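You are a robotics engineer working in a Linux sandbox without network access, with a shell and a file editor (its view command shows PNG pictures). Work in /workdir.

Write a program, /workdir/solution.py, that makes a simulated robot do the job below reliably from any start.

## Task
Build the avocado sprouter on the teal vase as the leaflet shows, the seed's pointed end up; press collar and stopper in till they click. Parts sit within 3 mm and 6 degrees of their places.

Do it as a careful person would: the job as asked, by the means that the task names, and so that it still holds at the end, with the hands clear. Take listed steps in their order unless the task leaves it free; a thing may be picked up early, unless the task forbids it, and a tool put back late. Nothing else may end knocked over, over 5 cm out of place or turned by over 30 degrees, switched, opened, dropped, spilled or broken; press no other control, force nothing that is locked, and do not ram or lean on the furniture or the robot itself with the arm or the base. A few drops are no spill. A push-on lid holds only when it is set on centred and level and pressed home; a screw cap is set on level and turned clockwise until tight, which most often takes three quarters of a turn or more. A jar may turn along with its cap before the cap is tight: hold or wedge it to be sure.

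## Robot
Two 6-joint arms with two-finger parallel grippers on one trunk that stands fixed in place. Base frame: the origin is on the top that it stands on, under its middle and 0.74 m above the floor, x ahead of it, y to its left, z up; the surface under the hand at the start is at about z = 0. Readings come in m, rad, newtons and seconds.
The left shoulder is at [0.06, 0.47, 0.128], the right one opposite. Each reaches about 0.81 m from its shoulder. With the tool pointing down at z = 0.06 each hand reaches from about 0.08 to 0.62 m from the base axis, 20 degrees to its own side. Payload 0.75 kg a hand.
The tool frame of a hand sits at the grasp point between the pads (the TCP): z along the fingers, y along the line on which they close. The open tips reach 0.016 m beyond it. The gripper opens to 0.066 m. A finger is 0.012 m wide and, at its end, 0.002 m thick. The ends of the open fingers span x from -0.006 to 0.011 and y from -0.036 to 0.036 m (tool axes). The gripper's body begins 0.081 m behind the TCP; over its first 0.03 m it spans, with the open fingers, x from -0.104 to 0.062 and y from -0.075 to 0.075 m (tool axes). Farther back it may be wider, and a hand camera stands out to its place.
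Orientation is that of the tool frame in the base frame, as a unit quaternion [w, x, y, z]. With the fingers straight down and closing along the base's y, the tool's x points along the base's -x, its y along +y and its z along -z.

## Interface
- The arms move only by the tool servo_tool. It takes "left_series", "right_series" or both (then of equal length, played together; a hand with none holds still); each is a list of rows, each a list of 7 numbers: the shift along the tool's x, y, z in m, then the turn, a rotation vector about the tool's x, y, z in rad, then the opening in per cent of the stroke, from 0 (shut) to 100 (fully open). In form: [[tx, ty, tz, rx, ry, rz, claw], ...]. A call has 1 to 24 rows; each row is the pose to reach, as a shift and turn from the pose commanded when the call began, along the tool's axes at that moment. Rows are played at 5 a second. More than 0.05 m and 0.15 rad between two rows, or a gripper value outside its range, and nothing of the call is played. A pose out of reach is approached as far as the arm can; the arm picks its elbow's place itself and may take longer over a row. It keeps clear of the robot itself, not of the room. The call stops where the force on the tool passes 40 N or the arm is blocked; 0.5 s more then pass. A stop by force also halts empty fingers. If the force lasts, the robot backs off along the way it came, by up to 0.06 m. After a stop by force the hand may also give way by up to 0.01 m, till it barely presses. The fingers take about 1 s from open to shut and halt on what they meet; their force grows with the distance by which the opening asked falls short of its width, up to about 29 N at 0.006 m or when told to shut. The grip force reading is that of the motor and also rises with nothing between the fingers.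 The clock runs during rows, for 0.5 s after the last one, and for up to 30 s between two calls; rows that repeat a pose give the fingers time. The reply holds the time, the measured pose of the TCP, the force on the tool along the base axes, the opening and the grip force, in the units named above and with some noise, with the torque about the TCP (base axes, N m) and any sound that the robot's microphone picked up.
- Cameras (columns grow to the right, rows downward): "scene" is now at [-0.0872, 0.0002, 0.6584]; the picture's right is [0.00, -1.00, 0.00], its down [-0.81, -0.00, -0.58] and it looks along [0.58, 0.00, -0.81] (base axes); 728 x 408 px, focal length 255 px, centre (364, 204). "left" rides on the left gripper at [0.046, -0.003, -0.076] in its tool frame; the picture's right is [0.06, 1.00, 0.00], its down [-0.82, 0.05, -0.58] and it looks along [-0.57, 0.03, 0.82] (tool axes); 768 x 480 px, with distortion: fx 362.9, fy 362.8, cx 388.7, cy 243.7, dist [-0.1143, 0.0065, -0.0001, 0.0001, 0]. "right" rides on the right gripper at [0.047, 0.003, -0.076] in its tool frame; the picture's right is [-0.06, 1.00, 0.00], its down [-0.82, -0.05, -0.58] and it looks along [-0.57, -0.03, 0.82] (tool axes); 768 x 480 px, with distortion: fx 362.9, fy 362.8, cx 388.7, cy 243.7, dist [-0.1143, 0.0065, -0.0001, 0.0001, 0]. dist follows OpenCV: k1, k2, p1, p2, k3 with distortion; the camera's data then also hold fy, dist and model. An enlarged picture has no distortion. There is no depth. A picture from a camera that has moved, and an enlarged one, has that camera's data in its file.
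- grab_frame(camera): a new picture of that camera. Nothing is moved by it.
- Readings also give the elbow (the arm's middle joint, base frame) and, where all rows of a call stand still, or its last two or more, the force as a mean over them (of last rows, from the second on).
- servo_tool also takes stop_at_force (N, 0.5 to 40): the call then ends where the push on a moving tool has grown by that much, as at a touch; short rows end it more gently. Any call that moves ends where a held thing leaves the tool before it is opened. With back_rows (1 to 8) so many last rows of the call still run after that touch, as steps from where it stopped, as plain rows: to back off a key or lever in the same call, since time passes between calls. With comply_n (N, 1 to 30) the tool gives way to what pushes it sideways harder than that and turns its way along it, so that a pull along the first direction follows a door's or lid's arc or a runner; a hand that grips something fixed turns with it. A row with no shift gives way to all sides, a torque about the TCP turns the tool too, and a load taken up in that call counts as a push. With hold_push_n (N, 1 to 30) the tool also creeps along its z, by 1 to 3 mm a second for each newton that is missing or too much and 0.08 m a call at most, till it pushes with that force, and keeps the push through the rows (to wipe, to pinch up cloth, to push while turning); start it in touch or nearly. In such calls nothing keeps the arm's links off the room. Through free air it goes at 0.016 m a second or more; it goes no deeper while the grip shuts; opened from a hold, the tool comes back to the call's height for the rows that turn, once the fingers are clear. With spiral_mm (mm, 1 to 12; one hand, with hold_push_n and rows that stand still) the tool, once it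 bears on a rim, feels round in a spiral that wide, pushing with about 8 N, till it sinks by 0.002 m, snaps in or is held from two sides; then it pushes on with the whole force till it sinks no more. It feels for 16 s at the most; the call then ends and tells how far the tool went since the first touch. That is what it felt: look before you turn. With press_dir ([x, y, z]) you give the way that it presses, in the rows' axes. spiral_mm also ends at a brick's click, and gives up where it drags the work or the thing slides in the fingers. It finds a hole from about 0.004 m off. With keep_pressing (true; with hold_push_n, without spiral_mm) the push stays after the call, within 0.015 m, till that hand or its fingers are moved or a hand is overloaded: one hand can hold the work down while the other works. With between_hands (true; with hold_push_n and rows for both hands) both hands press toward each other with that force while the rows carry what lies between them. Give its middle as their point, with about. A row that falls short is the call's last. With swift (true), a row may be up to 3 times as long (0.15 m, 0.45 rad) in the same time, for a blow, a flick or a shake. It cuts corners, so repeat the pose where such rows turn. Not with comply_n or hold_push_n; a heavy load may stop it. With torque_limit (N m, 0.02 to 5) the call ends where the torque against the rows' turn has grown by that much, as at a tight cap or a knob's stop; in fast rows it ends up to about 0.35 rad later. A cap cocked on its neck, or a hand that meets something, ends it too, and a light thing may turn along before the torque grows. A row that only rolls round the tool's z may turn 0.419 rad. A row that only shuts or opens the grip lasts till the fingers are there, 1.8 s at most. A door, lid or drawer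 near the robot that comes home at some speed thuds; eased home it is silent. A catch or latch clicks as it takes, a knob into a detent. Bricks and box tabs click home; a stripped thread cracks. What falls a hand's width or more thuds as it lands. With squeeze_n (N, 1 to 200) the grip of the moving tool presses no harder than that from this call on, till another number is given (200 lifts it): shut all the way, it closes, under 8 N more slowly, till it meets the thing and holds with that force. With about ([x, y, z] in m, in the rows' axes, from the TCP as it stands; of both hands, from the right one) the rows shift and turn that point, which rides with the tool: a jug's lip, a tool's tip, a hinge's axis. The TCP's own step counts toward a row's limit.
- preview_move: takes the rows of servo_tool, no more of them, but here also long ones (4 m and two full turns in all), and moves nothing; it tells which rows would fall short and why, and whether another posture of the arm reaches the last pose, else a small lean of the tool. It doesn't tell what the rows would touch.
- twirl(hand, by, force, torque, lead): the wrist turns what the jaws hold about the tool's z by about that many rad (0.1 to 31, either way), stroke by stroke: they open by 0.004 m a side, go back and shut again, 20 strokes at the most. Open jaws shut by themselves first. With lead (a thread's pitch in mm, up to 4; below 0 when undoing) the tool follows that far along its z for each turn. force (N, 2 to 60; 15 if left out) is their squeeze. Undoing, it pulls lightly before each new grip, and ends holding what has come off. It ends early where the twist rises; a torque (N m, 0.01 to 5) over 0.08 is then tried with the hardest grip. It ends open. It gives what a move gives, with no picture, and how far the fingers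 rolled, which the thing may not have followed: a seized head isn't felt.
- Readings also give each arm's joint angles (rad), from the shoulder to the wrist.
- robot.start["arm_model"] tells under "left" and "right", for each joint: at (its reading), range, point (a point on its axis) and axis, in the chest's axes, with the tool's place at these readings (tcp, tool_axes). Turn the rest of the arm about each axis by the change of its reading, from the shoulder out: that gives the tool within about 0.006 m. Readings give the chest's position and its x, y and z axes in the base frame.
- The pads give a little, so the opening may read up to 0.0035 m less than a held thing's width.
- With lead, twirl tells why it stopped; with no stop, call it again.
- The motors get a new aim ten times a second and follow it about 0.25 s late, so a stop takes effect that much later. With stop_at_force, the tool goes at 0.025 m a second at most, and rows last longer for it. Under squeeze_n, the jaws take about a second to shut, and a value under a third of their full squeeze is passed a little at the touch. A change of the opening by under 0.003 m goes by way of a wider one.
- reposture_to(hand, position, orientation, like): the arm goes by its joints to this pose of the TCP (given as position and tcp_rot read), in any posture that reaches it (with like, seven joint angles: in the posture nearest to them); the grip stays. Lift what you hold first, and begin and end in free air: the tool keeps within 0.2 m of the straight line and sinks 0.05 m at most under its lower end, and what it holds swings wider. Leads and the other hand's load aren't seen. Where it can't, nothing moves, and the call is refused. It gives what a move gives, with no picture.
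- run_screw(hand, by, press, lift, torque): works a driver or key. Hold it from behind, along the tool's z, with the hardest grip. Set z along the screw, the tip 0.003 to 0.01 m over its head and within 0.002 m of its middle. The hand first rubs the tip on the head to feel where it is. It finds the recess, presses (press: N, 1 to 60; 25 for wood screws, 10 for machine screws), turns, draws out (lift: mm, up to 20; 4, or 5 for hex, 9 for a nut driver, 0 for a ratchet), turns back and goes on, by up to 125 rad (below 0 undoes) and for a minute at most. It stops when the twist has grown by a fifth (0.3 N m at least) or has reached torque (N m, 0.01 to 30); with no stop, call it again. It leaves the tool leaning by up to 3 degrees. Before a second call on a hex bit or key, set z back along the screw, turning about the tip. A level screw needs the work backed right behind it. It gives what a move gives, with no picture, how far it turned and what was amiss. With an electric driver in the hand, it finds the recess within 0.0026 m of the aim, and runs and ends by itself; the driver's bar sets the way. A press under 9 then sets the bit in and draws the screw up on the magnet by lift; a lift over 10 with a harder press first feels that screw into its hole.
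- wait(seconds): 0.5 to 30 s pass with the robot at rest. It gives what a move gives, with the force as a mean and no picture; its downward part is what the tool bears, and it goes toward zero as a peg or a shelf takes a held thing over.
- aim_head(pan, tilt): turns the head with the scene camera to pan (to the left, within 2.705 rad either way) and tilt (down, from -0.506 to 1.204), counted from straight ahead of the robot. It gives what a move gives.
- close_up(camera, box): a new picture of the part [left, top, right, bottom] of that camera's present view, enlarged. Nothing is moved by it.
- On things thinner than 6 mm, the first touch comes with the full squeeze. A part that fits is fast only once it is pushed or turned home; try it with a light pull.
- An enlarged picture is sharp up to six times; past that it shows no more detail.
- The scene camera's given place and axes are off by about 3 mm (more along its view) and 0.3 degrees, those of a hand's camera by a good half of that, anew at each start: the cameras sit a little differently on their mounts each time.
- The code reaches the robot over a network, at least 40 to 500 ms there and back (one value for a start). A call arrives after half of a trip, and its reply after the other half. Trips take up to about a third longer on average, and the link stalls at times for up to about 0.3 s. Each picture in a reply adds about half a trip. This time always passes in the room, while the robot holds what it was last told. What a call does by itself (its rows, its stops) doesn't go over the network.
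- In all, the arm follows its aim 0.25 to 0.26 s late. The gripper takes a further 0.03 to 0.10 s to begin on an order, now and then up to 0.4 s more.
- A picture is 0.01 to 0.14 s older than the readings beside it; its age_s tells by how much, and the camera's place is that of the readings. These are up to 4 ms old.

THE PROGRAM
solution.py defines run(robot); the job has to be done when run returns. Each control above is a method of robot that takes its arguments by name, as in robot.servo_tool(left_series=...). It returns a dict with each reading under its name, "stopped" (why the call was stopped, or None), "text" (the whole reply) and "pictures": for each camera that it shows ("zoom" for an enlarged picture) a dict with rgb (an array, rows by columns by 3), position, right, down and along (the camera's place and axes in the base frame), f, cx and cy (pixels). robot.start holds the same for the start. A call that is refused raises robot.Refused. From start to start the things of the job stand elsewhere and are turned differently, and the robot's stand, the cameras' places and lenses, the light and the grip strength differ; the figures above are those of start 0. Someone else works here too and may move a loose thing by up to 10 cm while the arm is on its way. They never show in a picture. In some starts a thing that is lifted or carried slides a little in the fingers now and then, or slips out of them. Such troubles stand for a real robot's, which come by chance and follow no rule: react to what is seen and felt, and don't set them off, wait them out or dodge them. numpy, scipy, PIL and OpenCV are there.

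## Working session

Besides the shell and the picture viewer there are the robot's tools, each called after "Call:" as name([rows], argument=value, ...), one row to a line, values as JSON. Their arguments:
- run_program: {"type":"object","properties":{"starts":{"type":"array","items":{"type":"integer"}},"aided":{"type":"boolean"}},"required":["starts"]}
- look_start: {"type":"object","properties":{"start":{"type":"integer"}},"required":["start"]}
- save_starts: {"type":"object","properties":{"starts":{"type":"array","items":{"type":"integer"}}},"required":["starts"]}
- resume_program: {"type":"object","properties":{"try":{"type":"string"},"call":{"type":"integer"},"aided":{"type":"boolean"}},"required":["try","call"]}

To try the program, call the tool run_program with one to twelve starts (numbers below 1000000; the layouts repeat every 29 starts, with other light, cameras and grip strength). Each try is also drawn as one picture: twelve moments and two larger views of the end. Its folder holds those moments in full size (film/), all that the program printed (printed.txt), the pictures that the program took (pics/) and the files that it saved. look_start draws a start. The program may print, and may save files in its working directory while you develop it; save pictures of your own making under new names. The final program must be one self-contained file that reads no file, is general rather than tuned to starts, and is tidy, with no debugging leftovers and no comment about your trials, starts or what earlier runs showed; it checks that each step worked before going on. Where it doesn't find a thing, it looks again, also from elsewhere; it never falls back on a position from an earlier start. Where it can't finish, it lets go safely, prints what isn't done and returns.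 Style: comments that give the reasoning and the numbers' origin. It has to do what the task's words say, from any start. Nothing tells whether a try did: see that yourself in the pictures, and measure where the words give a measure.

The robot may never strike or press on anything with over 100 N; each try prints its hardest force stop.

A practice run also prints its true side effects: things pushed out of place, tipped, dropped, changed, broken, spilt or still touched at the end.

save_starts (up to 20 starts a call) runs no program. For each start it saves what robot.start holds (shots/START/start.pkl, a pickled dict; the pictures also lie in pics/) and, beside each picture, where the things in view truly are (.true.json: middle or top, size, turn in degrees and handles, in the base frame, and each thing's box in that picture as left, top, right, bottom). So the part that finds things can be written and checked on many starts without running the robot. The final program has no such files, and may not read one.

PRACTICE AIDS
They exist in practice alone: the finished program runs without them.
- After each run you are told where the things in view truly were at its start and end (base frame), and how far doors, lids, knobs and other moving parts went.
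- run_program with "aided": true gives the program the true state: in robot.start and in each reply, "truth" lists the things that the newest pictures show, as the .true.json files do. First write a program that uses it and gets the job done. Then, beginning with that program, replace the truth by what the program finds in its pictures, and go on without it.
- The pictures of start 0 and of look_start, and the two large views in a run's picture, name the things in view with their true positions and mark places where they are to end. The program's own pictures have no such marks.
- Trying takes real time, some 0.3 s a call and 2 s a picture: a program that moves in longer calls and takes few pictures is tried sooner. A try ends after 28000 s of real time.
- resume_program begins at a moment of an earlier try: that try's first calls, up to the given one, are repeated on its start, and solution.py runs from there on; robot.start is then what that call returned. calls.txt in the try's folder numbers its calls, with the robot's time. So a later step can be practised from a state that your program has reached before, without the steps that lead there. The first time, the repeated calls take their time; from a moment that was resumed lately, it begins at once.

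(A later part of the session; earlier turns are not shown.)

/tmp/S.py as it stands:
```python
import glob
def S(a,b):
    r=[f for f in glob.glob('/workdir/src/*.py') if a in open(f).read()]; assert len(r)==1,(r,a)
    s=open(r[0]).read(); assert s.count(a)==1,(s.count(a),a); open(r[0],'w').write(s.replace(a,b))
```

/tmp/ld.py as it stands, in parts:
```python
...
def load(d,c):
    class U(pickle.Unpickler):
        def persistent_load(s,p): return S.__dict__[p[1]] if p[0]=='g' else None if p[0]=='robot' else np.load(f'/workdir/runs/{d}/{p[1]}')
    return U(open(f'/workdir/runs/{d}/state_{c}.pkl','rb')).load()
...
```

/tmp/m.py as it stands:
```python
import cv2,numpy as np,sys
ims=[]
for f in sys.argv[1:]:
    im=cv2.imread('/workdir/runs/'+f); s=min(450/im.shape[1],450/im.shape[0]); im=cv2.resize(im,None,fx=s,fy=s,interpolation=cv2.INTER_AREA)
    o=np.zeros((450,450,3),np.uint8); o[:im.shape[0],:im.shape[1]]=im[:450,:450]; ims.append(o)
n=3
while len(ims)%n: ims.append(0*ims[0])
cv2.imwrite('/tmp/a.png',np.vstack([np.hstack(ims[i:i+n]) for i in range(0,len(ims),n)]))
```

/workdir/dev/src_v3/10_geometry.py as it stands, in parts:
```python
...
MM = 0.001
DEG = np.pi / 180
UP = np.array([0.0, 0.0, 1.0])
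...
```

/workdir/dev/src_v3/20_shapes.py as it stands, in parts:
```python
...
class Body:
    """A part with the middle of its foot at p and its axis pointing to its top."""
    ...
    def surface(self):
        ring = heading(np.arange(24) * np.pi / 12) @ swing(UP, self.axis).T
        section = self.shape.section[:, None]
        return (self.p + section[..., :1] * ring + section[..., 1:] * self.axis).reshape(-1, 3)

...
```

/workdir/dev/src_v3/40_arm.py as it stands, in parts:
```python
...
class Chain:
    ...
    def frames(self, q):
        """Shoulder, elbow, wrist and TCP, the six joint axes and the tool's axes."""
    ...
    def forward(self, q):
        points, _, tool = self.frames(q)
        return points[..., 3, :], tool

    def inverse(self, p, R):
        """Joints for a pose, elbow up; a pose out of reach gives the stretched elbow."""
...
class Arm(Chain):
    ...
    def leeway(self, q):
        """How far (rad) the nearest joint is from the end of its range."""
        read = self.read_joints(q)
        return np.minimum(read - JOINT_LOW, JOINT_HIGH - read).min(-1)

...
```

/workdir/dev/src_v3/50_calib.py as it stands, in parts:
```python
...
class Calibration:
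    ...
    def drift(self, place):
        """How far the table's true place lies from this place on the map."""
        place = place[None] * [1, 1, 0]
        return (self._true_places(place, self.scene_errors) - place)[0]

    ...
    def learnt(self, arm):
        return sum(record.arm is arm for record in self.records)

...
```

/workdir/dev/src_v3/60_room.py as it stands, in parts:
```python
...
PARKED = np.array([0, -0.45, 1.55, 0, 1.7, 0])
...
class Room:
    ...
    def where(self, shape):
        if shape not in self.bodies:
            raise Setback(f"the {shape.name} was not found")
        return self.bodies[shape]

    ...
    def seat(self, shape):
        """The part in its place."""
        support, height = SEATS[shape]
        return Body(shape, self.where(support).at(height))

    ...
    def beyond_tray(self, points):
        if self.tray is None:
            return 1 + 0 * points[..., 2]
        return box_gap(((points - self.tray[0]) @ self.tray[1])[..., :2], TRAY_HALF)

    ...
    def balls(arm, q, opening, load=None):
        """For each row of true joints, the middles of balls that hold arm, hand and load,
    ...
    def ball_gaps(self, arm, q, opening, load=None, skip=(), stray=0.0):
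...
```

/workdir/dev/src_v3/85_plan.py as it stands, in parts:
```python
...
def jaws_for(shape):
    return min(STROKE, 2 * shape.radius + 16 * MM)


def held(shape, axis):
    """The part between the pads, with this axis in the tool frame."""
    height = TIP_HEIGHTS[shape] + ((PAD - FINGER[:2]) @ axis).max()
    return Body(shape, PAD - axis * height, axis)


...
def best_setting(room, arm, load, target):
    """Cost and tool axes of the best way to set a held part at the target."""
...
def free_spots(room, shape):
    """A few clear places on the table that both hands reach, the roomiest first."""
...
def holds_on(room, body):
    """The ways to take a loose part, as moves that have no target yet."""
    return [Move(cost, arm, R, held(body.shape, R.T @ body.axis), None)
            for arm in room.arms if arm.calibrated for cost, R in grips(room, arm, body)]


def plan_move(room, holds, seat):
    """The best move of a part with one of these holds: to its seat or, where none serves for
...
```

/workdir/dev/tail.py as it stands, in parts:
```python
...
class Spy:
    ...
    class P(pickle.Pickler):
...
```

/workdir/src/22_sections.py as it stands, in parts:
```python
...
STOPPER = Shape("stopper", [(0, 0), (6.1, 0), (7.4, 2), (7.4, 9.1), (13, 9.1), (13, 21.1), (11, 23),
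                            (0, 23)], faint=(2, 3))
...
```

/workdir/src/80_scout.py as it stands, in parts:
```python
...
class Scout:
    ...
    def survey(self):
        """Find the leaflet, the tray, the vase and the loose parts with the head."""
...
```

```bash
cd /workdir && python3 /tmp/m.py 078_start11/dbg_353_find.jpg 078_start11/dbg_371_find.jpg 078_start23/dbg_420_find.jpg 078_start1/dbg_577_standoff.jpg 078_start19/dbg_108_standoff.jpg 078_start8/dbg_215_find.jpg; cat > /tmp/pl1.py <<'E'
exec(open('/tmp/ld.py').read())
job=load('078_start1',605); room=job.room; body=room.where(STOPPER); seat=room.seat(STOPPER)
holds=holds_on(room,body)
print([(h.arm.side,round(h.cost,2),round(np.degrees(np.arctan2(h.load.axis[0],-h.load.axis[2])))) for h in holds])
for spot in free_spots(room,STOPPER):
    st=Body(STOPPER,spot); print(spot,[(h.arm.side,round(np.degrees(np.arctan2(h.load.axis[0],-h.load.axis[2]))),round(c,2)) for h in holds if np.isfinite(c:=best_setting(room,h.arm,h.load,st)[0])])
arm=room.arms[1]; st=Body(STOPPER,[.12,-.06,0])
for a in np.arange(-70,71,5):
    ax=np.array([np.sin(a*DEG),0,-np.cos(a*DEG)]); print(a,round(best_setting(room,arm,held(STOPPER,ax),st)[0],2),end='; ')
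E
python3 /tmp/pl1.py | sed 's/np.float64//g'
```

```text
[ WARN:0@0.042] global loadsave.cpp:275 findDecoder imread_('/workdir/runs/078_start19/dbg_108_standoff.jpg'): can't open/read file: check file path/integrity
Traceback (most recent call last):
  File "/tmp/m.py", line 4, in <module>
    im=cv2.imread('/workdir/runs/'+f); s=min(450/im.shape[1],450/im.shape[0]); im=cv2.resize(im,None,fx=s,fy=s,interpolation=cv2.INTER_AREA)
                                                 ^^^^^^^^
AttributeError: 'NoneType' object has no attribute 'shape'
Traceback (most recent call last):
  File "/tmp/pl1.py", line 2, in <module>
    job=load('078_start1',605); room=job.room; body=room.where(STOPPER); seat=room.seat(STOPPER)
  File "<string>", line 8, in load
FileNotFoundError: [Errno 2] No such file or directory: '/workdir/runs/078_start1/state_605.pkl'
```

View /tmp/a.png

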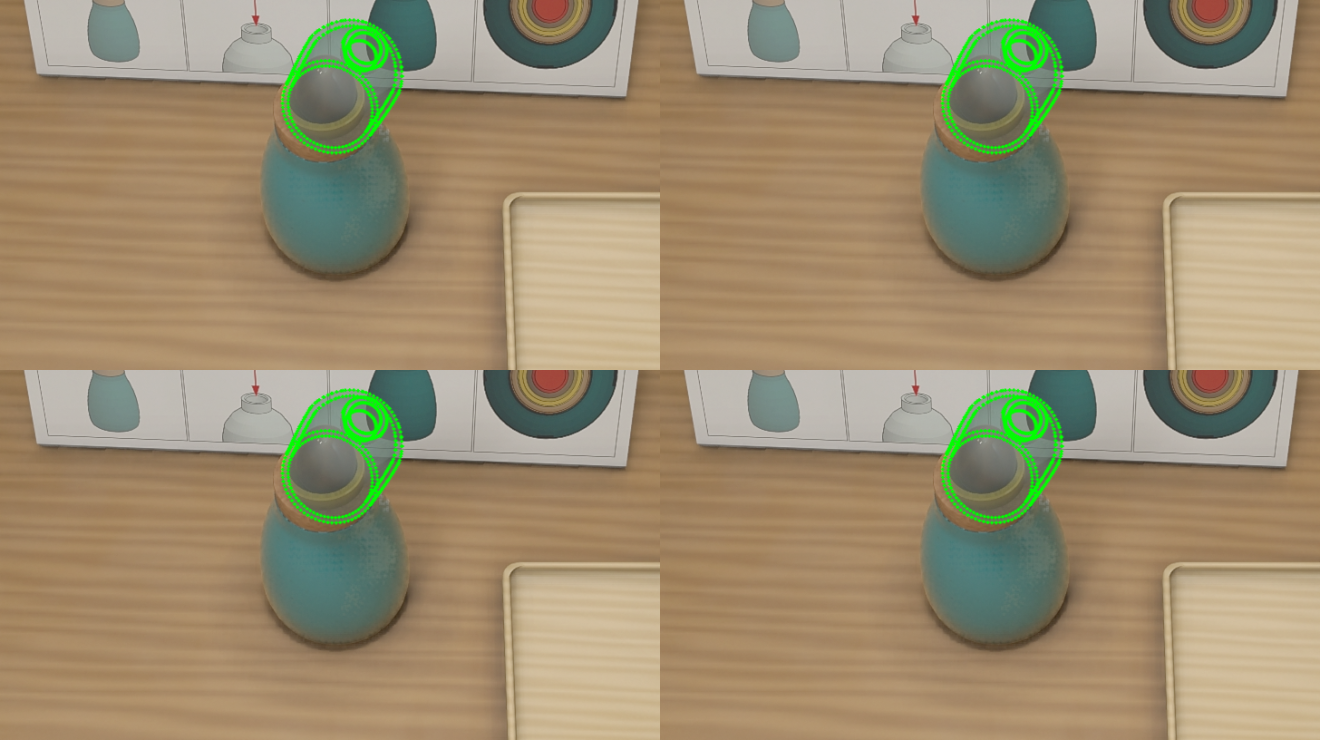

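```bash
cd /workdir && ls runs/078_start1/state_* | tr '\n' ' '; ls runs/078_start19/dbg_{08,09,10,11}*.jpg runs/078_start8/dbg_21*.jpg | tr '\n' ' '; python3 /tmp/m.py 078_start11/dbg_353_find.jpg 078_start11/dbg_371_find.jpg 078_start23/dbg_420_find.jpg 078_start1/dbg_577_standoff.jpg $(cd runs; ls 078_start19/dbg_1[01]*.jpg | head -2); sed -i 's/,605)/,568)/' /tmp/pl1.py; python3 /tmp/pl1.py | sed 's/np.float64//g'
```

```text
runs/078_start1/state_102.pkl runs/078_start1/state_132.pkl runs/078_start1/state_168.pkl runs/078_start1/state_200.pkl runs/078_start1/state_215.pkl runs/078_start1/state_243.pkl runs/078_start1/state_255.pkl runs/078_start1/state_286.pkl runs/078_start1/state_320.pkl runs/078_start1/state_350.pkl runs/078_start1/state_366.pkl runs/078_start1/state_396.pkl runs/078_start1/state_423.pkl runs/078_start1/state_437.pkl runs/078_start1/state_467.pkl runs/078_start1/state_500.pkl runs/078_start1/state_52.pkl runs/078_start1/state_531.pkl runs/078_start1/state_565.pkl runs/078_start1/state_602.pkl runs/078_start1/state_635.pkl runs/078_start1/state_662.pkl runs/078_start1/state_690.pkl runs/078_start1/state_716.pkl runs/078_start1/state_80.pkl runs/078_start1/state_90.pkl runs/078_start19/dbg_084_find.jpg runs/078_start19/dbg_085_find.jpg runs/078_start19/dbg_086_find.jpg runs/078_start19/dbg_087_find.jpg runs/078_start19/dbg_088_find.jpg runs/078_start19/dbg_089_find.jpg runs/078_start19/dbg_090_find.jpg runs/078_start19/dbg_091_find.jpg runs/078_start19/dbg_092_find.jpg runs/078_start19/dbg_097_find.jpg runs/078_start19/dbg_099_find.jpg runs/078_start19/dbg_101_find.jpg runs/078_start19/dbg_103_find.jpg runs/078_start19/dbg_108_find.jpg runs/078_start19/dbg_110_find.jpg runs/078_start19/dbg_112_find.jpg runs/078_start19/dbg_114_find.jpg runs/078_start8/dbg_213_find.jpg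 runs/078_start8/dbg_214_find.jpg runs/078_start8/dbg_215_find.jpg runs/078_start8/dbg_216_find.jpg runs/078_start8/dbg_217_find.jpg Traceback (most recent call last):
  File "/tmp/pl1.py", line 2, in <module>
    job=load('078_start1',568); room=job.room; body=room.where(STOPPER); seat=room.seat(STOPPER)
  File "<string>", line 8, in load
FileNotFoundError: [Errno 2] No such file or directory: '/workdir/runs/078_start1/state_568.pkl'
```

View /tmp/a.png

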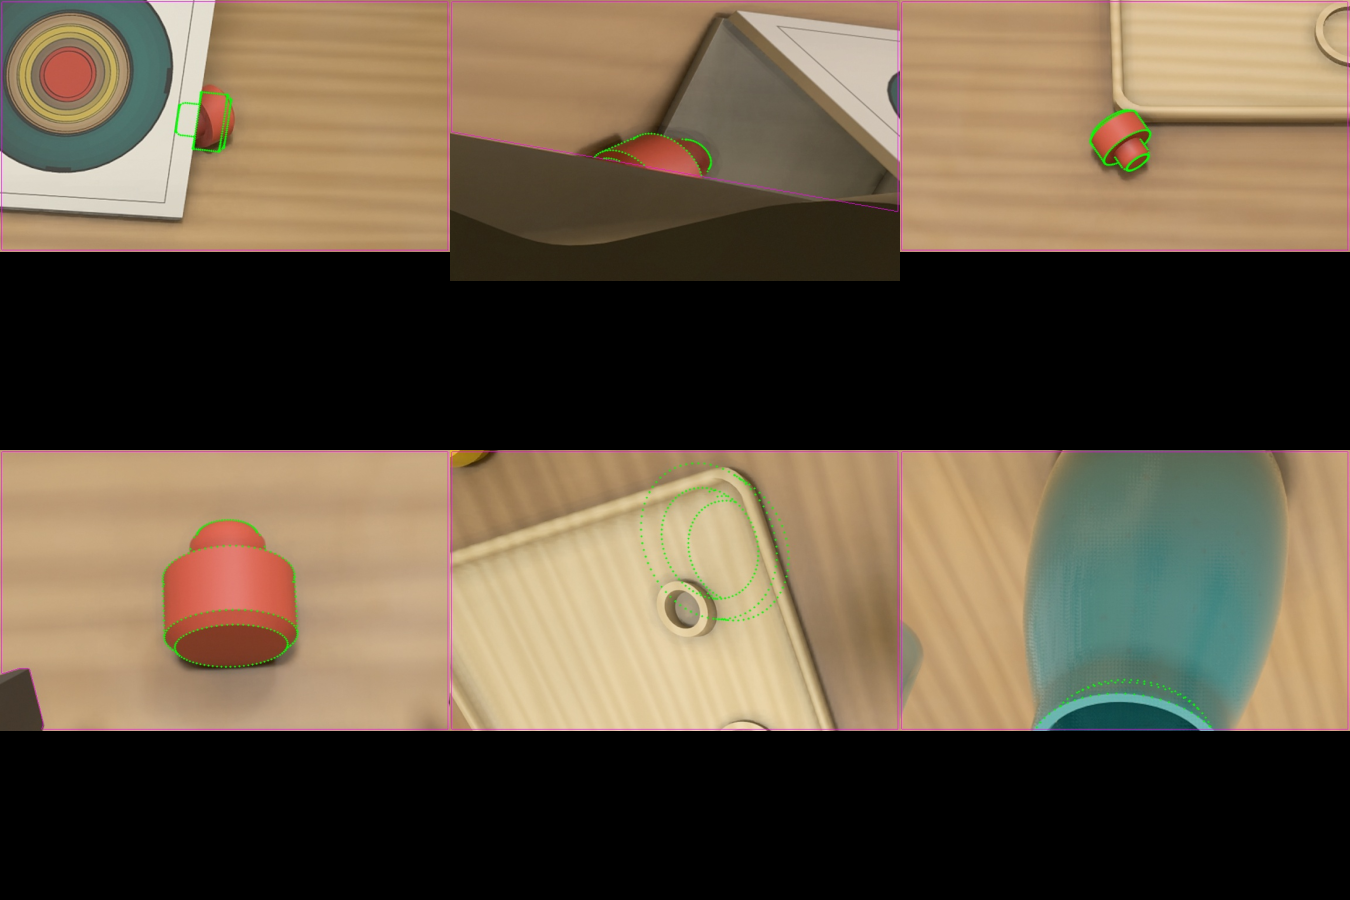

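```bash
cd /workdir && sed -i 's/,568)/,565)/' /tmp/pl1.py; cat >> /tmp/pl1.py <<'E'
print()
h=plan_move(room,holds,seat); print(h.cost,h.arm.side,h.load.p,h.load.axis,h.target.p)
for d in ([0,0,0],[0.3,0,0],[-.3,0,0],[0,0,.3],[0,0,-.3],[0,0,-1],[1,0,0],[-1,0,0]):
    L=Body(STOPPER,h.load.p+np.array(d)*MM,h.load.axis); c,R=best_setting(room,h.arm,L,h.target)
    if not any(d): R0=R
    q=h.arm.inverse(h.target.middle-R0@L.middle+2.5*MM*UP,R0); g=room.ball_gaps(h.arm,q,jaws_for(STOPPER),skip=[STOPPER]); P,r=room.balls(h.arm,q,jaws_for(STOPPER)); p_,R_=h.arm.forward(q)
    print(d,round(c,2),round(g.min()*1e3,2),np.round((P[g.argmin()]-p_)@R_*1e3),round(h.arm.leeway(q),3))
job=load('078_start23',420) if glob.glob('runs/078_start23/state_420.pkl') else load('078_start23',421)
room=job.room; body=room.where(STOPPER); print(room.tray[0],body.middle,room.beyond_tray(body.surface()).min())
print([(h.arm.side,round(h.cost,2),round(np.degrees(np.arctan2(h.load.axis[0],-h.load.axis[2])))) for h in holds_on(room,body)])
E
python3 /tmp/pl1.py | sed 's/np.float64//g'
```

```text
[('right', (0.73), -47), ('right', (0.6), -55), ('right', (0.52), -62), ('right', (0.47), -70), ('right', (0.43), -77), ('right', (0.42), -85), ('right', (0.44), -92), ('right', (0.48), -100), ('right', (0.55), -107), ('right', (0.65), -115), ('right', (1.91), -122), ('right', (2.77), 102), ('right', (0.52), 95), ('right', (0.55), 87), ('right', (0.61), 80), ('right', (0.68), 72), ('right', (0.76), 65), ('right', (0.86), 57), ('right', (0.98), 50), ('right', (1.2), 42), ('right', (1.68), 35)]
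[0.16 0.   0.  ] [('right', -47, (1.7)), ('right', -55, (2.2)), ('right', -62, (2.85)), ('right', 50, (2.86)), ('right', 42, (2.2)), ('right', 35, (1.68))]
[ 0.24 -0.02  0.  ] [('right', -47, (1.7)), ('right', -55, (2.2)), ('right', -62, (2.86)), ('right', 50, (2.9)), ('right', 42, (2.21)), ('right', 35, (1.69))]
[0.14 0.08 0.  ] [('right', -47, (1.72)), ('right', -55, (2.28)), ('right', -62, (3.02)), ('right', 50, (3.03)), ('right', 42, (2.35)), ('right', 35, (1.83))]
[ 0.12 -0.06  0.  ] [('right', -47, (1.68)), ('right', -55, (2.14)), ('right', -62, (2.76)), ('right', 50, (2.73)), ('right', 42, (2.06)), ('right', 35, (1.55))]
-70 inf; -65 inf; -60 2.54; -55 2.15; -50 1.83; -45 1.54; -40 1.28; -35 1.04; -30 0.82; -25 0.59; -20 0.36; -15 0.23; -10 0.17; -5 0.16; 0 0.2; 5 0.28; 10 0.4; 15 0.55; 20 0.75; 25 0.98; 30 1.26; 35 1.56; 40 1.89; 45 2.26; 50 2.74; 55 inf; 60 inf; 65 inf; 70 inf; 
8.24762530397249 right [0.01953338 0.         0.0113476 ] [-0.99914139 -0.          0.04143037] [0.1485 0.     0.013 ]
[0, 0, 0] 0.39 11.71 [ 8. 21. 16.] 0.565
[0.3, 0, 0] 0.39 11.72 [ 8. 21. 16.] 0.565
[-0.3, 0, 0] 0.39 11.7 [  8. -21.  16.] 0.566
[0, 0, 0.3] 0.38 12.01 [ 8. 21. 16.] 0.566
[0, 0, -0.3] 0.4 11.41 [ 8. 21. 16.] 0.565
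[0, 0, -1] 0.41 10.71 [  8. -21.  16.] 0.564
[1, 0, 0] 0.39 11.75 [  8. -21.  16.] 0.565
[-1, 0, 0] 0.39 11.67 [  8. -21.  16.] 0.566
[ 0.32125607 -0.17020019  0.        ] [ 0.21686245 -0.05434352  0.01292999] -0.0011457267253814352
[]
```

```bash
cd /workdir && python3 - <<'E'
exec(open('/tmp/S.py').read())
S('''            if other is not arm:
                joints = other.frames(other.joints)[0]
''','''            if other is not arm:  # it is always parked while this one works
                joints = other.frames(PARKED)[0]
''')
S('''        for place in [body.p for body in room.bodies.values()] + \\
                [thing[0] for thing in (room.tray, room.leaflet) if thing]:
            place += self.calibration.drift(place)
        for arm in self.arms:
            arm.calibrated = self.calibration.learnt(arm) >= 3
''','''        for arm in self.arms:
            arm.calibrated = self.calibration.learnt(arm) >= 3
        self.survey()  # again, for the head's camera is now calibrated too
''')
E
./mk.sh; python3 /tmp/pl1.py | sed 's/np.float64//g' | sed -n '7p'; cat src/50_calib.py | sed -n 55,135p
```

```text
4.164429441751364 right [0.01639872 0.         0.02359549] [-0.73579535 -0.         -0.67720396] [ 0.12 -0.06  0.  ]
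        self.arms = arms
        self.scene_errors = np.zeros(6)
        self.records = []
        self.wood = {}  # by camera
        self.eye = self.lines = self.seen = self.bare = None

    def chart(self, plan, bare):
        """Make the map, from a picture that has not been corrected yet."""
        keep("chart", plan, bare)  # DEBUG
        self.eye = plan.p
        self.lines, self.seen = grain(plan, bare_wood(plan) * bare, plan.cells)
        self.bare = plan.cells[::8, ::8][self.seen[::8, ::8] > 0]

    def correct(self, view):
        """Give a picture of the scene camera its calibrated pose."""
        view.p, view.R = view.p + self.scene_errors[:3], turn(self.scene_errors[3:]) @ view.R
        view.wood = self.wood.get("scene")
        return view

    def _true_places(self, places, errors):
        """Where places on the map truly lie."""
        errors = errors[..., None, :]
        return on_plane(self.eye + errors[..., :3], apply(turn(errors[..., 3:]), places - self.eye))

    def drift(self, place):
        """How far the table's true place lies from this place on the map."""
        place = place[None] * [1, 1, 0]
        return (self._true_places(place, self.scene_errors) - place)[0]

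    @staticmethod
    def _patch(pose):
        """A grid on the table below a hand camera."""
        p, R = pose
        half = min(0.24, 1.4 * p[2])
        return level_grid(p[:2] + R[:2, 2] * p[2] - half, [int(2 * half / MM)] * 2, MM)

    def _search(self, view, wood, pivot, doubt):
        """The likeliest pose of a camera that is off about its TCP by doubt times 4 degrees and
        8 mm. One line of grain is much like the next, so thousands of random poses each climb
        to a better match of their own, and the worse ones drop out round by round."""
        cells = self._patch((view.p, view.R))
        lines = grain(view, wood, cells)[0] * on_map(self.seen, cells)
        chance = np.random.default_rng(len(self.records))
        picks = chance.permutation(np.flatnonzero(np.abs(lines) > 0.8))[:400]
        if len(picks) < 400:
            return view.p, view.R
        rays, signs = cells.reshape(-1, 3)[picks] - view.p, np.sign(lines.ravel()[picks])
        focus = view.p + rays.mean(0)  # turns about this point keep the middle of a match

        def poses(changes):
            R = turn(changes[:, 3:])
            return focus + changes[:, :3] + R @ (view.p - focus), R

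        def likeness(changes, count):
            scores = []
            for batch in np.array_split(changes.reshape(-1, 6), 1 + changes.size // 12000):
                p, R = map(np.float32, poses(batch))
                places = on_plane(p[:, None], np.float32(rays[:count]) @ np.swapaxes(R, 1, 2))
                scores.append(on_map(self.lines, places) @ signs[:count])
            return np.concatenate(scores).reshape(changes.shape[:-1])

        changes = chance.normal(size=(100000, 6)) * np.repeat([8 * MM, 4 * DEG], 3)
        changes *= doubt * np.linspace(0, 1.5, len(changes))[:, None] ** 0.25
        changes[:, :3] += np.cross(changes[:, 3:], focus - pivot) - self.drift(focus)
        changes = changes[np.argsort(-likeness(changes, 120))[:3000]]
        strides = np.outer(np.linspace(0, 1, 8), np.repeat([1.8 * MM, 0.6 * DEG], 3))
        while len(changes) > 1:
            brood = changes[:, None] + chance.normal(size=(len(changes), 8, 6)) * strides
            scores = likeness(brood, 400)
            better = np.argsort(-scores.max(1))[:int(0.6 * len(changes))]
            changes = brood[better, scores[better].argmax(1)]
        p, R = poses(changes)
        return p[0], R[0] @ view.R

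    def _align(self, view, wood, pose):
        """Slide the picture onto the map. Gives how alike they then are and, for each tile of
        the table, a ray of the camera, its place on the map and how firmly the grain fixes it."""
        p, R = pose
        for soften in (2.5, 1.2, 0.6):
            cells = self._patch((p, R))
            lines, seen = grain(view, wood, cells, (p, R))
```

Call:
run_program(starts=[310,311,312,313,314,315,316,317,318,319,320,321])

```text
start 310: the program ran to its end; ended at 645 s after 337 calls; force stops 0; side effects: none; picture: runs/079_start310/film.png
truly, at the start (base frame, m): sprouting vase middle [0.223, 0.042, 0.056], turned 128.0 degrees; seed cradle middle [0.316, -0.076, 0.015], turned -54.0 degrees; avocado seed middle [0.391, -0.001, 0.022], turned -70.0 degrees; glass dome middle [0.23, -0.348, 0.042], turned 82.0 degrees; cork collar middle [0.364, 0.079, 0.011], turned 73.0 degrees; vent stopper middle [0.477, -0.23, 0.012], turned 33.0 degrees; sprouter parts tray middle [0.322, -0.17, 0.007], turned -90.0 degrees; sprouter leaflet middle [0.58, 0.027, 0.133], turned -91.0 degrees
truly, at the end (base frame, m): sprouting vase middle [0.223, 0.042, 0.056], turned 128.0 degrees; seed cradle middle [0.222, 0.042, 0.126], turned -54.0 degrees; avocado seed middle [0.223, 0.042, 0.145], turned -85.0 degrees; glass dome middle [0.223, 0.043, 0.167], turned -15.0 degrees; cork collar middle [0.223, 0.042, 0.115], turned 37.0 degrees; vent stopper middle [0.223, 0.043, 0.211], turned 76.0 degrees
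[17]   tumbled dome 0.49 0.8 [0. 0. 1.] | mine [ 229.  -348.6   36.5] 0.2
[65] collar left 0.65 pitch 10 [0.22  0.041 0.104]
[102]    heard snap stopped None
[108] cradle right 0.83 pitch 17 [0.223 0.042 0.117]
[150] seed left 0.69 pitch 18 [0.223 0.041 0.123]
[196] dome right 0.9 pitch 17 [0.223 0.041 0.125]
[205] Setback: the dome is no longer where it was
[216] dome right 1.07 pitch 17 [0.22  0.041 0.126]
[234]   regrip
[242] dome right 1.1 pitch 17 [0.22  0.041 0.126]
[294] stopper right 0.91 pitch 17 [0.224 0.042 0.2  ]
[330]    heard snap stopped None
The sprouter is built.

start 311: the program ran to its end; ended at 555 s after 328 calls; force stops 0; side effects: none; picture: runs/079_start311/film.png
truly, at the start (base frame, m): sprouting vase middle [0.287, 0.048, 0.056], turned 90.0 degrees; seed cradle middle [0.16, -0.125, 0.01], turned -170.0 degrees; avocado seed middle [0.43, -0.056, 0.022], turned 112.0 degrees; glass dome middle [0.371, -0.197, 0.047], turned -109.0 degrees; cork collar middle [0.356, -0.118, 0.016], turned -90.0 degrees; vent stopper middle [0.238, -0.324, 0.012], turned -118.0 degrees; sprouter parts tray middle [0.322, -0.17, 0.007], turned -90.0 degrees; sprouter leaflet middle [0.609, 0.109, 0.133], turned -91.0 degrees
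truly, at the end (base frame, m): sprouting vase middle [0.287, 0.048, 0.056], turned 90.0 degrees; seed cradle middle [0.286, 0.048, 0.126], turned -154.0 degrees; avocado seed middle [0.287, 0.049, 0.145], turned 158.0 degrees; glass dome middle [0.285, 0.047, 0.167], turned -94.0 degrees; cork collar middle [0.287, 0.048, 0.115], turned -14.0 degrees; vent stopper middle [0.285, 0.047, 0.211], turned 178.0 degrees
[65] collar right 0.95 pitch 18 [0.288 0.051 0.104]
[114] press
[123]    heard snap stopped None
[128] cradle left 0.81 pitch 17 [0.291 0.052 0.118]
[167] seed right 0.91 pitch 18 [0.291 0.052 0.123]
[216] dome right 0.82 pitch 25 [0.29  0.053 0.126]
[258] stopper right 1.48 pitch 25 [0.289 0.051 0.199]
[298] press
[306]    heard snap, pop stopped None
[307]    heard snap stopped None
[308]    heard pop stopped None
[309] press
[324]    heard snap stopped None
The sprouter is built.

start 312: the program ran to its end; ended at 1912 s after 751 calls; force stops 0; side effects: sp dome broken; picture: runs/079_start312/film.png
truly, at the start (base frame, m): sprouting vase middle [0.297, 0.068, 0.056], turned -42.0 degrees; seed cradle middle [0.449, 0.072, 0.01], turned 94.0 degrees; avocado seed middle [0.446, -0.189, 0.022], turned 123.0 degrees; glass dome middle [0.252, -0.319, 0.042], turned 172.0 degrees; cork collar middle [0.355, -0.084, 0.016], turned -117.0 degrees; vent stopper middle [0.355, -0.333, 0.012], turned -30.0 degrees; sprouter parts tray middle [0.322, -0.17, 0.007], turned -90.0 degrees; sprouter leaflet middle [0.609, -0.027, 0.133], turned -93.0 degrees
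truly, at the end (base frame, m): sprouting vase middle [0.297, 0.068, 0.056], turned -41.0 degrees; seed cradle middle [0.297, 0.068, 0.126], turned 77.0 degrees; avocado seed middle [0.297, 0.069, 0.145], turned 151.0 degrees; glass dome middle [12.28, 9.401, -60.777], turned 82.0 degrees; cork collar middle [0.297, 0.068, 0.115], turned -117.0 degrees; vent stopper middle [0.355, -0.333, 0.012], turned -30.0 degrees
[65] collar right 0.88 pitch 17 [0.295 0.066 0.104]
[98]    heard snap stopped None
[105] cradle left 0.73 pitch 17 [0.297 0.066 0.117]
[146] seed right 1.03 pitch 18 [0.298 0.067 0.123]
[196] dome right 1.61 pitch 25 [0.297 0.067 0.125]
[216]    heard None stopped stopped in row 9 (right hand): the held thing left the tool; the commanded pose is now the measured one
[216] Setback: the right arm was stopped: stopped in row 9 (right hand): the held thing left the tool; the commanded pose is now the measured one
[228] dome right 3.26 pitch -42 [0.14 0.   0.  ]
[248] Setback: the dome slipped out of the fingers
[250]    heard None stopped stopped in row 5 (right hand): the held thing left the tool; the commanded pose is now the measured one
[250] Setback: the right arm was stopped: stopped in row 5 (right hand): the held thing left the tool; the commanded pose is now the measured one
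[265] dome right 4.2 pitch -30 [ 0.14 -0.08  0.  ]
[299] dome left 0.41 pitch 18 [0.294 0.065 0.126]
[321]    heard thud stopped stopped in row 12 (left hand): the held thing left the tool; the commanded pose is now the measured one
[321] Setback: the left arm was stopped: stopped in row 12 (left hand): the held thing left the tool; the commanded pose is now the measured one
[322]    heard crash stopped None
[384] Setback: the dome was not found
[444] Setback: the dome was not found
[483]   tumbled dome 0.4 0.6 [ 0.8   0.36 -0.48] | mine [12.1 -9.1 53. ] 118.5
[505] Setback: the dome is no longer where it was
[544]   tumbled dome 0.37 0.63 [ 0.83  0.32 -0.46] | mine [  4.9 -27.5  28.1] 117.1
[564] Setback: no hold serves for the next part where it is
[625] Setback: no hold serves for the next part where it is
[682] Setback: no hold serves for the next part where it is
[743] dome left 6.89 pitch -21 [0.14 0.08 0.  ]
[749] Setback: the dome is no longer where it was
Not done: the dome is not in its place; the stopper is not in its place; last setback: the dome is no longer where it was

start 313: the program ran to its end; ended at 694 s after 382 calls; force stops 0; side effects: none; picture: runs/079_start313/film.png
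truly, at the start (base frame, m): sprouting vase middle [0.289, 0.14, 0.056], turned 104.0 degrees; seed cradle middle [0.299, 0.039, 0.01], turned 77.0 degrees; avocado seed middle [0.348, -0.097, 0.027], turned -27.0 degrees; glass dome middle [0.375, -0.248, 0.047], turned -64.0 degrees; cork collar middle [0.24, -0.343, 0.011], turned -137.0 degrees; vent stopper middle [0.18, -0.121, 0.012], turned -94.0 degrees; sprouter parts tray middle [0.322, -0.17, 0.007], turned -90.0 degrees; sprouter leaflet middle [0.593, 0.105, 0.133], turned -97.0 degrees
truly, at the end (base frame, m): sprouting vase middle [0.289, 0.14, 0.056], turned 104.0 degrees; seed cradle middle [0.288, 0.14, 0.126], turned 62.0 degrees; avocado seed middle [0.289, 0.14, 0.145], turned -27.0 degrees; glass dome middle [0.288, 0.141, 0.167], turned 12.0 degrees; cork collar middle [0.289, 0.14, 0.115], turned -86.0 degrees; vent stopper middle [0.288, 0.141, 0.211], turned -80.0 degrees
[65] collar right 2.15 pitch 3 [0.16 0.   0.  ]
[102] collar left 0.65 pitch 9 [0.284 0.139 0.104]
[112] Setback: the collar is no longer where it was
[127] collar left 0.71 pitch 10 [0.284 0.139 0.104]
[168] press
[177]    heard snap stopped None
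[180] cradle left 0.88 pitch 2 [0.288 0.14  0.118]
[216] seed left 0.88 pitch 26 [0.288 0.141 0.123]
[259] dome right 1.66 pitch 3 [ 0.12 -0.06  0.  ]
[290] dome left 0.38 pitch 9 [0.288 0.14  0.125]
[328] stopper left 0.77 pitch 17 [0.287 0.142 0.199]
[367] press
[378]    heard snap stopped None
[379]    heard pop stopped None
[380]    heard snap stopped None
The sprouter is built.

start 314: the program ran to its end; ended at 614 s after 344 calls; force stops 0; side effects: none; picture: runs/079_start314/film.png
truly, at the start (base frame, m): sprouting vase middle [0.315, 0.092, 0.056], turned -34.0 degrees; seed cradle middle [0.198, -0.188, 0.01], turned -163.0 degrees; avocado seed middle [0.147, -0.067, 0.022], turned -179.0 degrees; glass dome middle [0.345, -0.104, 0.047], turned -141.0 degrees; cork collar middle [0.319, -0.315, 0.013], turned -131.0 degrees; vent stopper middle [0.321, -0.194, 0.017], turned 112.0 degrees; sprouter parts tray middle [0.322, -0.17, 0.007], turned -90.0 degrees; sprouter leaflet middle [0.603, 0.024, 0.133], turned -94.0 degrees
truly, at the end (base frame, m): sprouting vase middle [0.314, 0.091, 0.056], turned -34.0 degrees; seed cradle middle [0.314, 0.091, 0.126], turned -119.0 degrees; avocado seed middle [0.314, 0.09, 0.145], turned -150.0 degrees; glass dome middle [0.314, 0.09, 0.167], turned -141.0 degrees; cork collar middle [0.314, 0.091, 0.115], turned 4.0 degrees; vent stopper middle [0.314, 0.09, 0.211], turned 171.0 degrees
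[71] collar right 1.43 pitch 19 [0.309 0.091 0.104]
[116]    heard snap stopped None
[123] cradle right 1.38 pitch 25 [0.309 0.09  0.117]
[174] seed left 0.68 pitch 19 [0.31  0.09  0.123]
[218] dome left 0.62 pitch 25 [0.311 0.089 0.125]
[266] stopper right 2.07 pitch 2 [ 0.14 -0.08  0.  ]
[299] stopper left 0.71 pitch 17 [0.311 0.089 0.199]
[337]    heard snap stopped None
The sprouter is built.

start 315: the program ran to its end; ended at 703 s after 405 calls; force stops 0; side effects: none; picture: runs/079_start315/film.png
truly, at the start (base frame, m): sprouting vase middle [0.384, 0.105, 0.056], turned 68.0 degrees; seed cradle middle [0.273, -0.076, 0.015], turned 27.0 degrees; avocado seed middle [0.259, -0.341, 0.022], turned -39.0 degrees; glass dome middle [0.307, -0.214, 0.047], turned 27.0 degrees; cork collar middle [0.271, 0.01, 0.011], turned 18.0 degrees; vent stopper middle [0.155, -0.123, 0.012], turned -157.0 degrees; sprouter parts tray middle [0.322, -0.17, 0.007], turned -90.0 degrees; sprouter leaflet middle [0.608, 0.004, 0.133], turned -91.0 degrees
truly, at the end (base frame, m): sprouting vase middle [0.384, 0.105, 0.056], turned 68.0 degrees; seed cradle middle [0.384, 0.106, 0.126], turned 69.0 degrees; avocado seed middle [0.385, 0.104, 0.145], turned 68.0 degrees; glass dome middle [0.383, 0.106, 0.167], turned 103.0 degrees; cork collar middle [0.384, 0.105, 0.115], turned 32.0 degrees; vent stopper middle [0.383, 0.106, 0.211], turned -136.0 degrees
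[65] collar left 0.67 pitch 10 [0.38  0.108 0.104]
[100]    heard snap stopped None
[107] cradle left 1.13 pitch 18 [0.382 0.107 0.117]
[159] seed right 2.05 pitch 2 [ 0.12 -0.06  0.  ]
[196] seed left 0.68 pitch 17 [0.382 0.107 0.123]
[255] dome right 1.69 pitch 3 [ 0.12 -0.06  0.  ]
[287] dome left 0.4 pitch 17 [0.382 0.106 0.125]
[358] stopper left 0.8 pitch 18 [0.381 0.108 0.199]
[399]    heard snap stopped None
The sprouter is built.

start 316: the program ran to its end; ended at 669 s after 365 calls; force stops 0; side effects: none; picture: runs/079_start316/film.png
truly, at the start (base frame, m): sprouting vase middle [0.291, 0.147, 0.056], turned -89.0 degrees; seed cradle middle [0.354, 0.033, 0.01], turned -140.0 degrees; avocado seed middle [0.177, -0.077, 0.022], turned 93.0 degrees; glass dome middle [0.258, 0.031, 0.042], turned 139.0 degrees; cork collar middle [0.447, -0.126, 0.011], turned 179.0 degrees; vent stopper middle [0.331, -0.192, 0.017], turned -119.0 degrees; sprouter parts tray middle [0.322, -0.17, 0.007], turned -90.0 degrees; sprouter leaflet middle [0.602, 0.028, 0.133], turned -92.0 degrees
truly, at the end (base frame, m): sprouting vase middle [0.291, 0.147, 0.056], turned -89.0 degrees; seed cradle middle [0.291, 0.147, 0.126], turned -153.0 degrees; avocado seed middle [0.292, 0.146, 0.145], turned 108.0 degrees; glass dome middle [0.291, 0.146, 0.167], turned 140.0 degrees; cork collar middle [0.291, 0.147, 0.115], turned -36.0 degrees; vent stopper middle [0.291, 0.146, 0.211], turned -58.0 degrees
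[65] collar right 2.15 pitch 10 [0.12 0.   0.  ]
[99] collar left 0.75 pitch 9 [0.286 0.145 0.104]
[142] press
[152]    heard snap stopped None
[156] cradle left 0.75 pitch 10 [0.289 0.146 0.117]
[194] seed left 0.69 pitch 18 [0.289 0.146 0.122]
[237] dome left 0.34 pitch 10 [0.289 0.146 0.125]
[279] stopper right 2.05 pitch 2 [ 0.14 -0.08  0.  ]
[314] stopper left 0.7 pitch 16 [0.289 0.145 0.2  ]
[352] press
[362]    heard snap stopped None
The sprouter is built.

start 317: the program ran to its end; ended at 635 s after 301 calls; force stops 0; side effects: none; picture: runs/079_start317/film.png
truly, at the start (base frame, m): sprouting vase middle [0.342, 0.057, 0.056], turned 79.0 degrees; seed cradle middle [0.141, -0.225, 0.01], turned -19.0 degrees; avocado seed middle [0.439, -0.193, 0.022], turned -128.0 degrees; glass dome middle [0.173, 0.027, 0.042], turned 146.0 degrees; cork collar middle [0.333, -0.204, 0.016], turned 7.0 degrees; vent stopper middle [0.458, -0.106, 0.012], turned -3.0 degrees; sprouter parts tray middle [0.322, -0.17, 0.007], turned -90.0 degrees; sprouter leaflet middle [0.609, -0.059, 0.133], turned -92.0 degrees
truly, at the end (base frame, m): sprouting vase middle [0.433, 0.023, 0.056], turned 80.0 degrees; seed cradle middle [0.433, 0.023, 0.126], turned 44.0 degrees; avocado seed middle [0.433, 0.023, 0.145], turned -85.0 degrees; glass dome middle [0.433, 0.024, 0.167], turned -155.0 degrees; cork collar middle [0.433, 0.023, 0.115], turned 50.0 degrees; vent stopper middle [0.433, 0.024, 0.211], turned 42.0 degrees
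[64] collar right 1.23 pitch 25 [0.435 0.015 0.104]
[100] press
[110]    heard snap stopped None
[115] cradle right 1.48 pitch 25 [0.436 0.017 0.118]
[160] seed right 1.26 pitch 26 [0.437 0.017 0.123]
[207] dome left 4.17 pitch 32 [0.436 0.017 0.126]
[251] stopper right 4.67 pitch 32 [0.437 0.016 0.199]
[294]    heard snap stopped None
The sprouter is built.

start 318: the program ran to its end; ended at 861 s after 391 calls; force stops 0; side effects: none; picture: runs/079_start318/film.png
truly, at the start (base frame, m): sprouting vase middle [0.338, 0.076, 0.056], turned 73.0 degrees; seed cradle middle [0.123, -0.123, 0.01], turned -22.0 degrees; avocado seed middle [0.238, 0.117, 0.022], turned -48.0 degrees; glass dome middle [0.294, -0.183, 0.047], turned 75.0 degrees; cork collar middle [0.189, 0.034, 0.011], turned 155.0 degrees; vent stopper middle [0.085, -0.242, 0.012], turned -100.0 degrees; sprouter leaflet middle [0.543, -0.019, 0.133], turned -91.0 degrees; sprouter parts tray middle [0.272, -0.17, 0.007], turned -90.0 degrees
truly, at the end (base frame, m): sprouting vase middle [0.338, 0.076, 0.056], turned 73.0 degrees; seed cradle middle [0.338, 0.077, 0.126], turned 8.0 degrees; avocado seed middle [0.338, 0.077, 0.145], turned -49.0 degrees; glass dome middle [0.337, 0.077, 0.167], turned 120.0 degrees; cork collar middle [0.338, 0.076, 0.115], turned -162.0 degrees; vent stopper middle [0.337, 0.077, 0.211], turned -86.0 degrees
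[68] collar left 0.67 pitch 10 [0.331 0.075 0.104]
[77] Setback: the collar is no longer where it was
[92] collar left 0.68 pitch 10 [0.331 0.075 0.104]
[133] press
[142]    heard snap stopped None
[146] cradle left 0.81 pitch 17 [0.335 0.075 0.117]
[187] seed left 0.69 pitch 10 [0.335 0.075 0.122]
[228] dome right 1.68 pitch 10 [0.14 0.   0.  ]
[261] dome left 0.38 pitch 9 [0.335 0.075 0.125]
[304] stopper right 2.22 pitch 3 [0.14 0.   0.  ]
[335] stopper left 0.73 pitch 9 [0.335 0.076 0.199]
[379] press
[388]    heard snap stopped None
The sprouter is built.

start 319: the program ran to its end; ended at 727 s after 414 calls; force stops 0; side effects: none; picture: runs/079_start319/film.png
truly, at the start (base frame, m): sprouting vase middle [0.332, 0.074, 0.056], turned 119.0 degrees; seed cradle middle [0.438, -0.219, 0.01], turned 23.0 degrees; avocado seed middle [0.149, -0.231, 0.022], turned 28.0 degrees; glass dome middle [0.244, -0.322, 0.042], turned -26.0 degrees; cork collar middle [0.215, 0.005, 0.011], turned 158.0 degrees; vent stopper middle [0.2, -0.082, 0.013], turned -94.0 degrees; sprouter parts tray middle [0.322, -0.17, 0.007], turned -90.0 degrees; sprouter leaflet middle [0.592, -0.034, 0.133], turned -86.0 degrees
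truly, at the end (base frame, m): sprouting vase middle [0.332, 0.074, 0.056], turned 119.0 degrees; seed cradle middle [0.331, 0.074, 0.126], turned 83.0 degrees; avocado seed middle [0.331, 0.075, 0.145], turned 88.0 degrees; glass dome middle [0.331, 0.074, 0.167], turned 33.0 degrees; cork collar middle [0.332, 0.074, 0.115], turned 173.0 degrees; vent stopper middle [0.331, 0.074, 0.211], turned 67.0 degrees
[65] collar left 0.66 pitch 10 [0.328 0.071 0.104]
[74] Setback: the collar is no longer where it was
[89] collar left 0.65 pitch 10 [0.329 0.071 0.104]
[128] press
[137]    heard snap stopped None
[140] cradle right 1.17 pitch 25 [0.331 0.072 0.118]
[186] seed right 1.37 pitch 25 [0.331 0.071 0.123]
[223]   peck failed seed [-0.  -1.3  0.3]
[242] dome right 1.81 pitch 2 [ 0.12 -0.06  0.  ]
[279] dome left 0.39 pitch 16 [0.331 0.072 0.125]
[325] stopper right 4.54 pitch -41 [0.24 0.   0.  ]
[363] stopper left 0.72 pitch 17 [0.331 0.072 0.199]
[398] press
[410]    heard snap, pop stopped None
[411]    heard snap stopped None
The sprouter is built.

start 320: the program ran to its end; ended at 694 s after 384 calls; force stops 0; side effects: none; picture: runs/079_start320/film.png
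truly, at the start (base frame, m): sprouting vase middle [0.326, 0.101, 0.056], turned -81.0 degrees; seed cradle middle [0.053, -0.306, 0.01], turned 24.0 degrees; avocado seed middle [0.348, -0.016, 0.022], turned -75.0 degrees; glass dome middle [0.242, -0.289, 0.047], turned 102.0 degrees; cork collar middle [0.239, -0.134, 0.016], turned 167.0 degrees; vent stopper middle [0.411, -0.236, 0.012], turned 45.0 degrees; sprouter parts tray middle [0.272, -0.22, 0.007], turned -90.0 degrees; sprouter leaflet middle [0.55, -0.024, 0.133], turned -89.0 degrees
truly, at the end (base frame, m): sprouting vase middle [0.326, 0.101, 0.056], turned -82.0 degrees; seed cradle middle [0.326, 0.101, 0.126], turned 54.0 degrees; avocado seed middle [0.325, 0.102, 0.145], turned -90.0 degrees; glass dome middle [0.325, 0.102, 0.167], turned 148.0 degrees; cork collar middle [0.326, 0.101, 0.115], turned -174.0 degrees; vent stopper middle [0.325, 0.102, 0.211], turned 99.0 degrees; sprouter parts tray middle [0.272, -0.22, 0.007], turned -90.0 degrees
[65] collar left 0.92 pitch 25 [0.328 0.102 0.104]
[103]    heard snap stopped None
[109] cradle right 2.53 pitch -12 [ 0.12 -0.06  0.  ]
[143] cradle left 0.75 pitch 17 [0.33  0.102 0.117]
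[187] seed left 0.75 pitch 10 [0.33  0.101 0.123]
[230] dome right 1.74 pitch 3 [0.16 0.   0.  ]
[262] dome left 0.37 pitch 10 [0.33  0.101 0.126]
[301]    heard pop stopped None
[302]    heard snap stopped None
[308] stopper right 2.05 pitch 10 [ 0.24 -0.02  0.  ]
[347] stopper left 0.71 pitch 17 [0.329 0.103 0.199]
[378]    heard snap stopped None
The sprouter is built.

start 321: the program ran to its end; ended at 604 s after 308 calls; force stops 0; side effects: none; picture: runs/079_start321/film.png
truly, at the start (base frame, m): sprouting vase middle [0.204, 0.077, 0.056], turned 73.0 degrees; seed cradle middle [0.184, -0.033, 0.01], turned -63.0 degrees; avocado seed middle [0.417, -0.289, 0.022], turned 138.0 degrees; glass dome middle [0.246, -0.398, 0.042], turned 156.0 degrees; cork collar middle [0.257, -0.22, 0.016], turned 124.0 degrees; vent stopper middle [0.101, -0.18, 0.012], turned -116.0 degrees; sprouter leaflet middle [0.504, 0.031, 0.133], turned -93.0 degrees; sprouter parts tray middle [0.222, -0.22, 0.007], turned -90.0 degrees
truly, at the end (base frame, m): sprouting vase middle [0.147, 0.088, 0.056], turned 73.0 degrees; seed cradle middle [0.147, 0.089, 0.126], turned -48.0 degrees; avocado seed middle [0.148, 0.091, 0.145], turned -174.0 degrees; glass dome middle [0.147, 0.09, 0.167], turned 126.0 degrees; cork collar middle [0.147, 0.088, 0.115], turned 154.0 degrees; vent stopper middle [0.147, 0.09, 0.211], turned -59.0 degrees
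[17]   tumbled seed 0.48 0.99 [0.03 0.76 0.65] | mine [ 248.3 -215.6   28.2] 49.6
[69] collar right 0.92 pitch 17 [0.148 0.087 0.104]
[106] press
[114]    heard snap stopped None
[119] cradle left 0.75 pitch 10 [0.15  0.088 0.118]
[156] seed right 0.88 pitch 17 [0.151 0.088 0.123]
[198] dome right 1.17 pitch 25 [0.15  0.089 0.125]
[252] stopper right 1.36 pitch 25 [0.151 0.089 0.2  ]
[294] press
[303]    heard snap stopped None
The sprouter is built.
```

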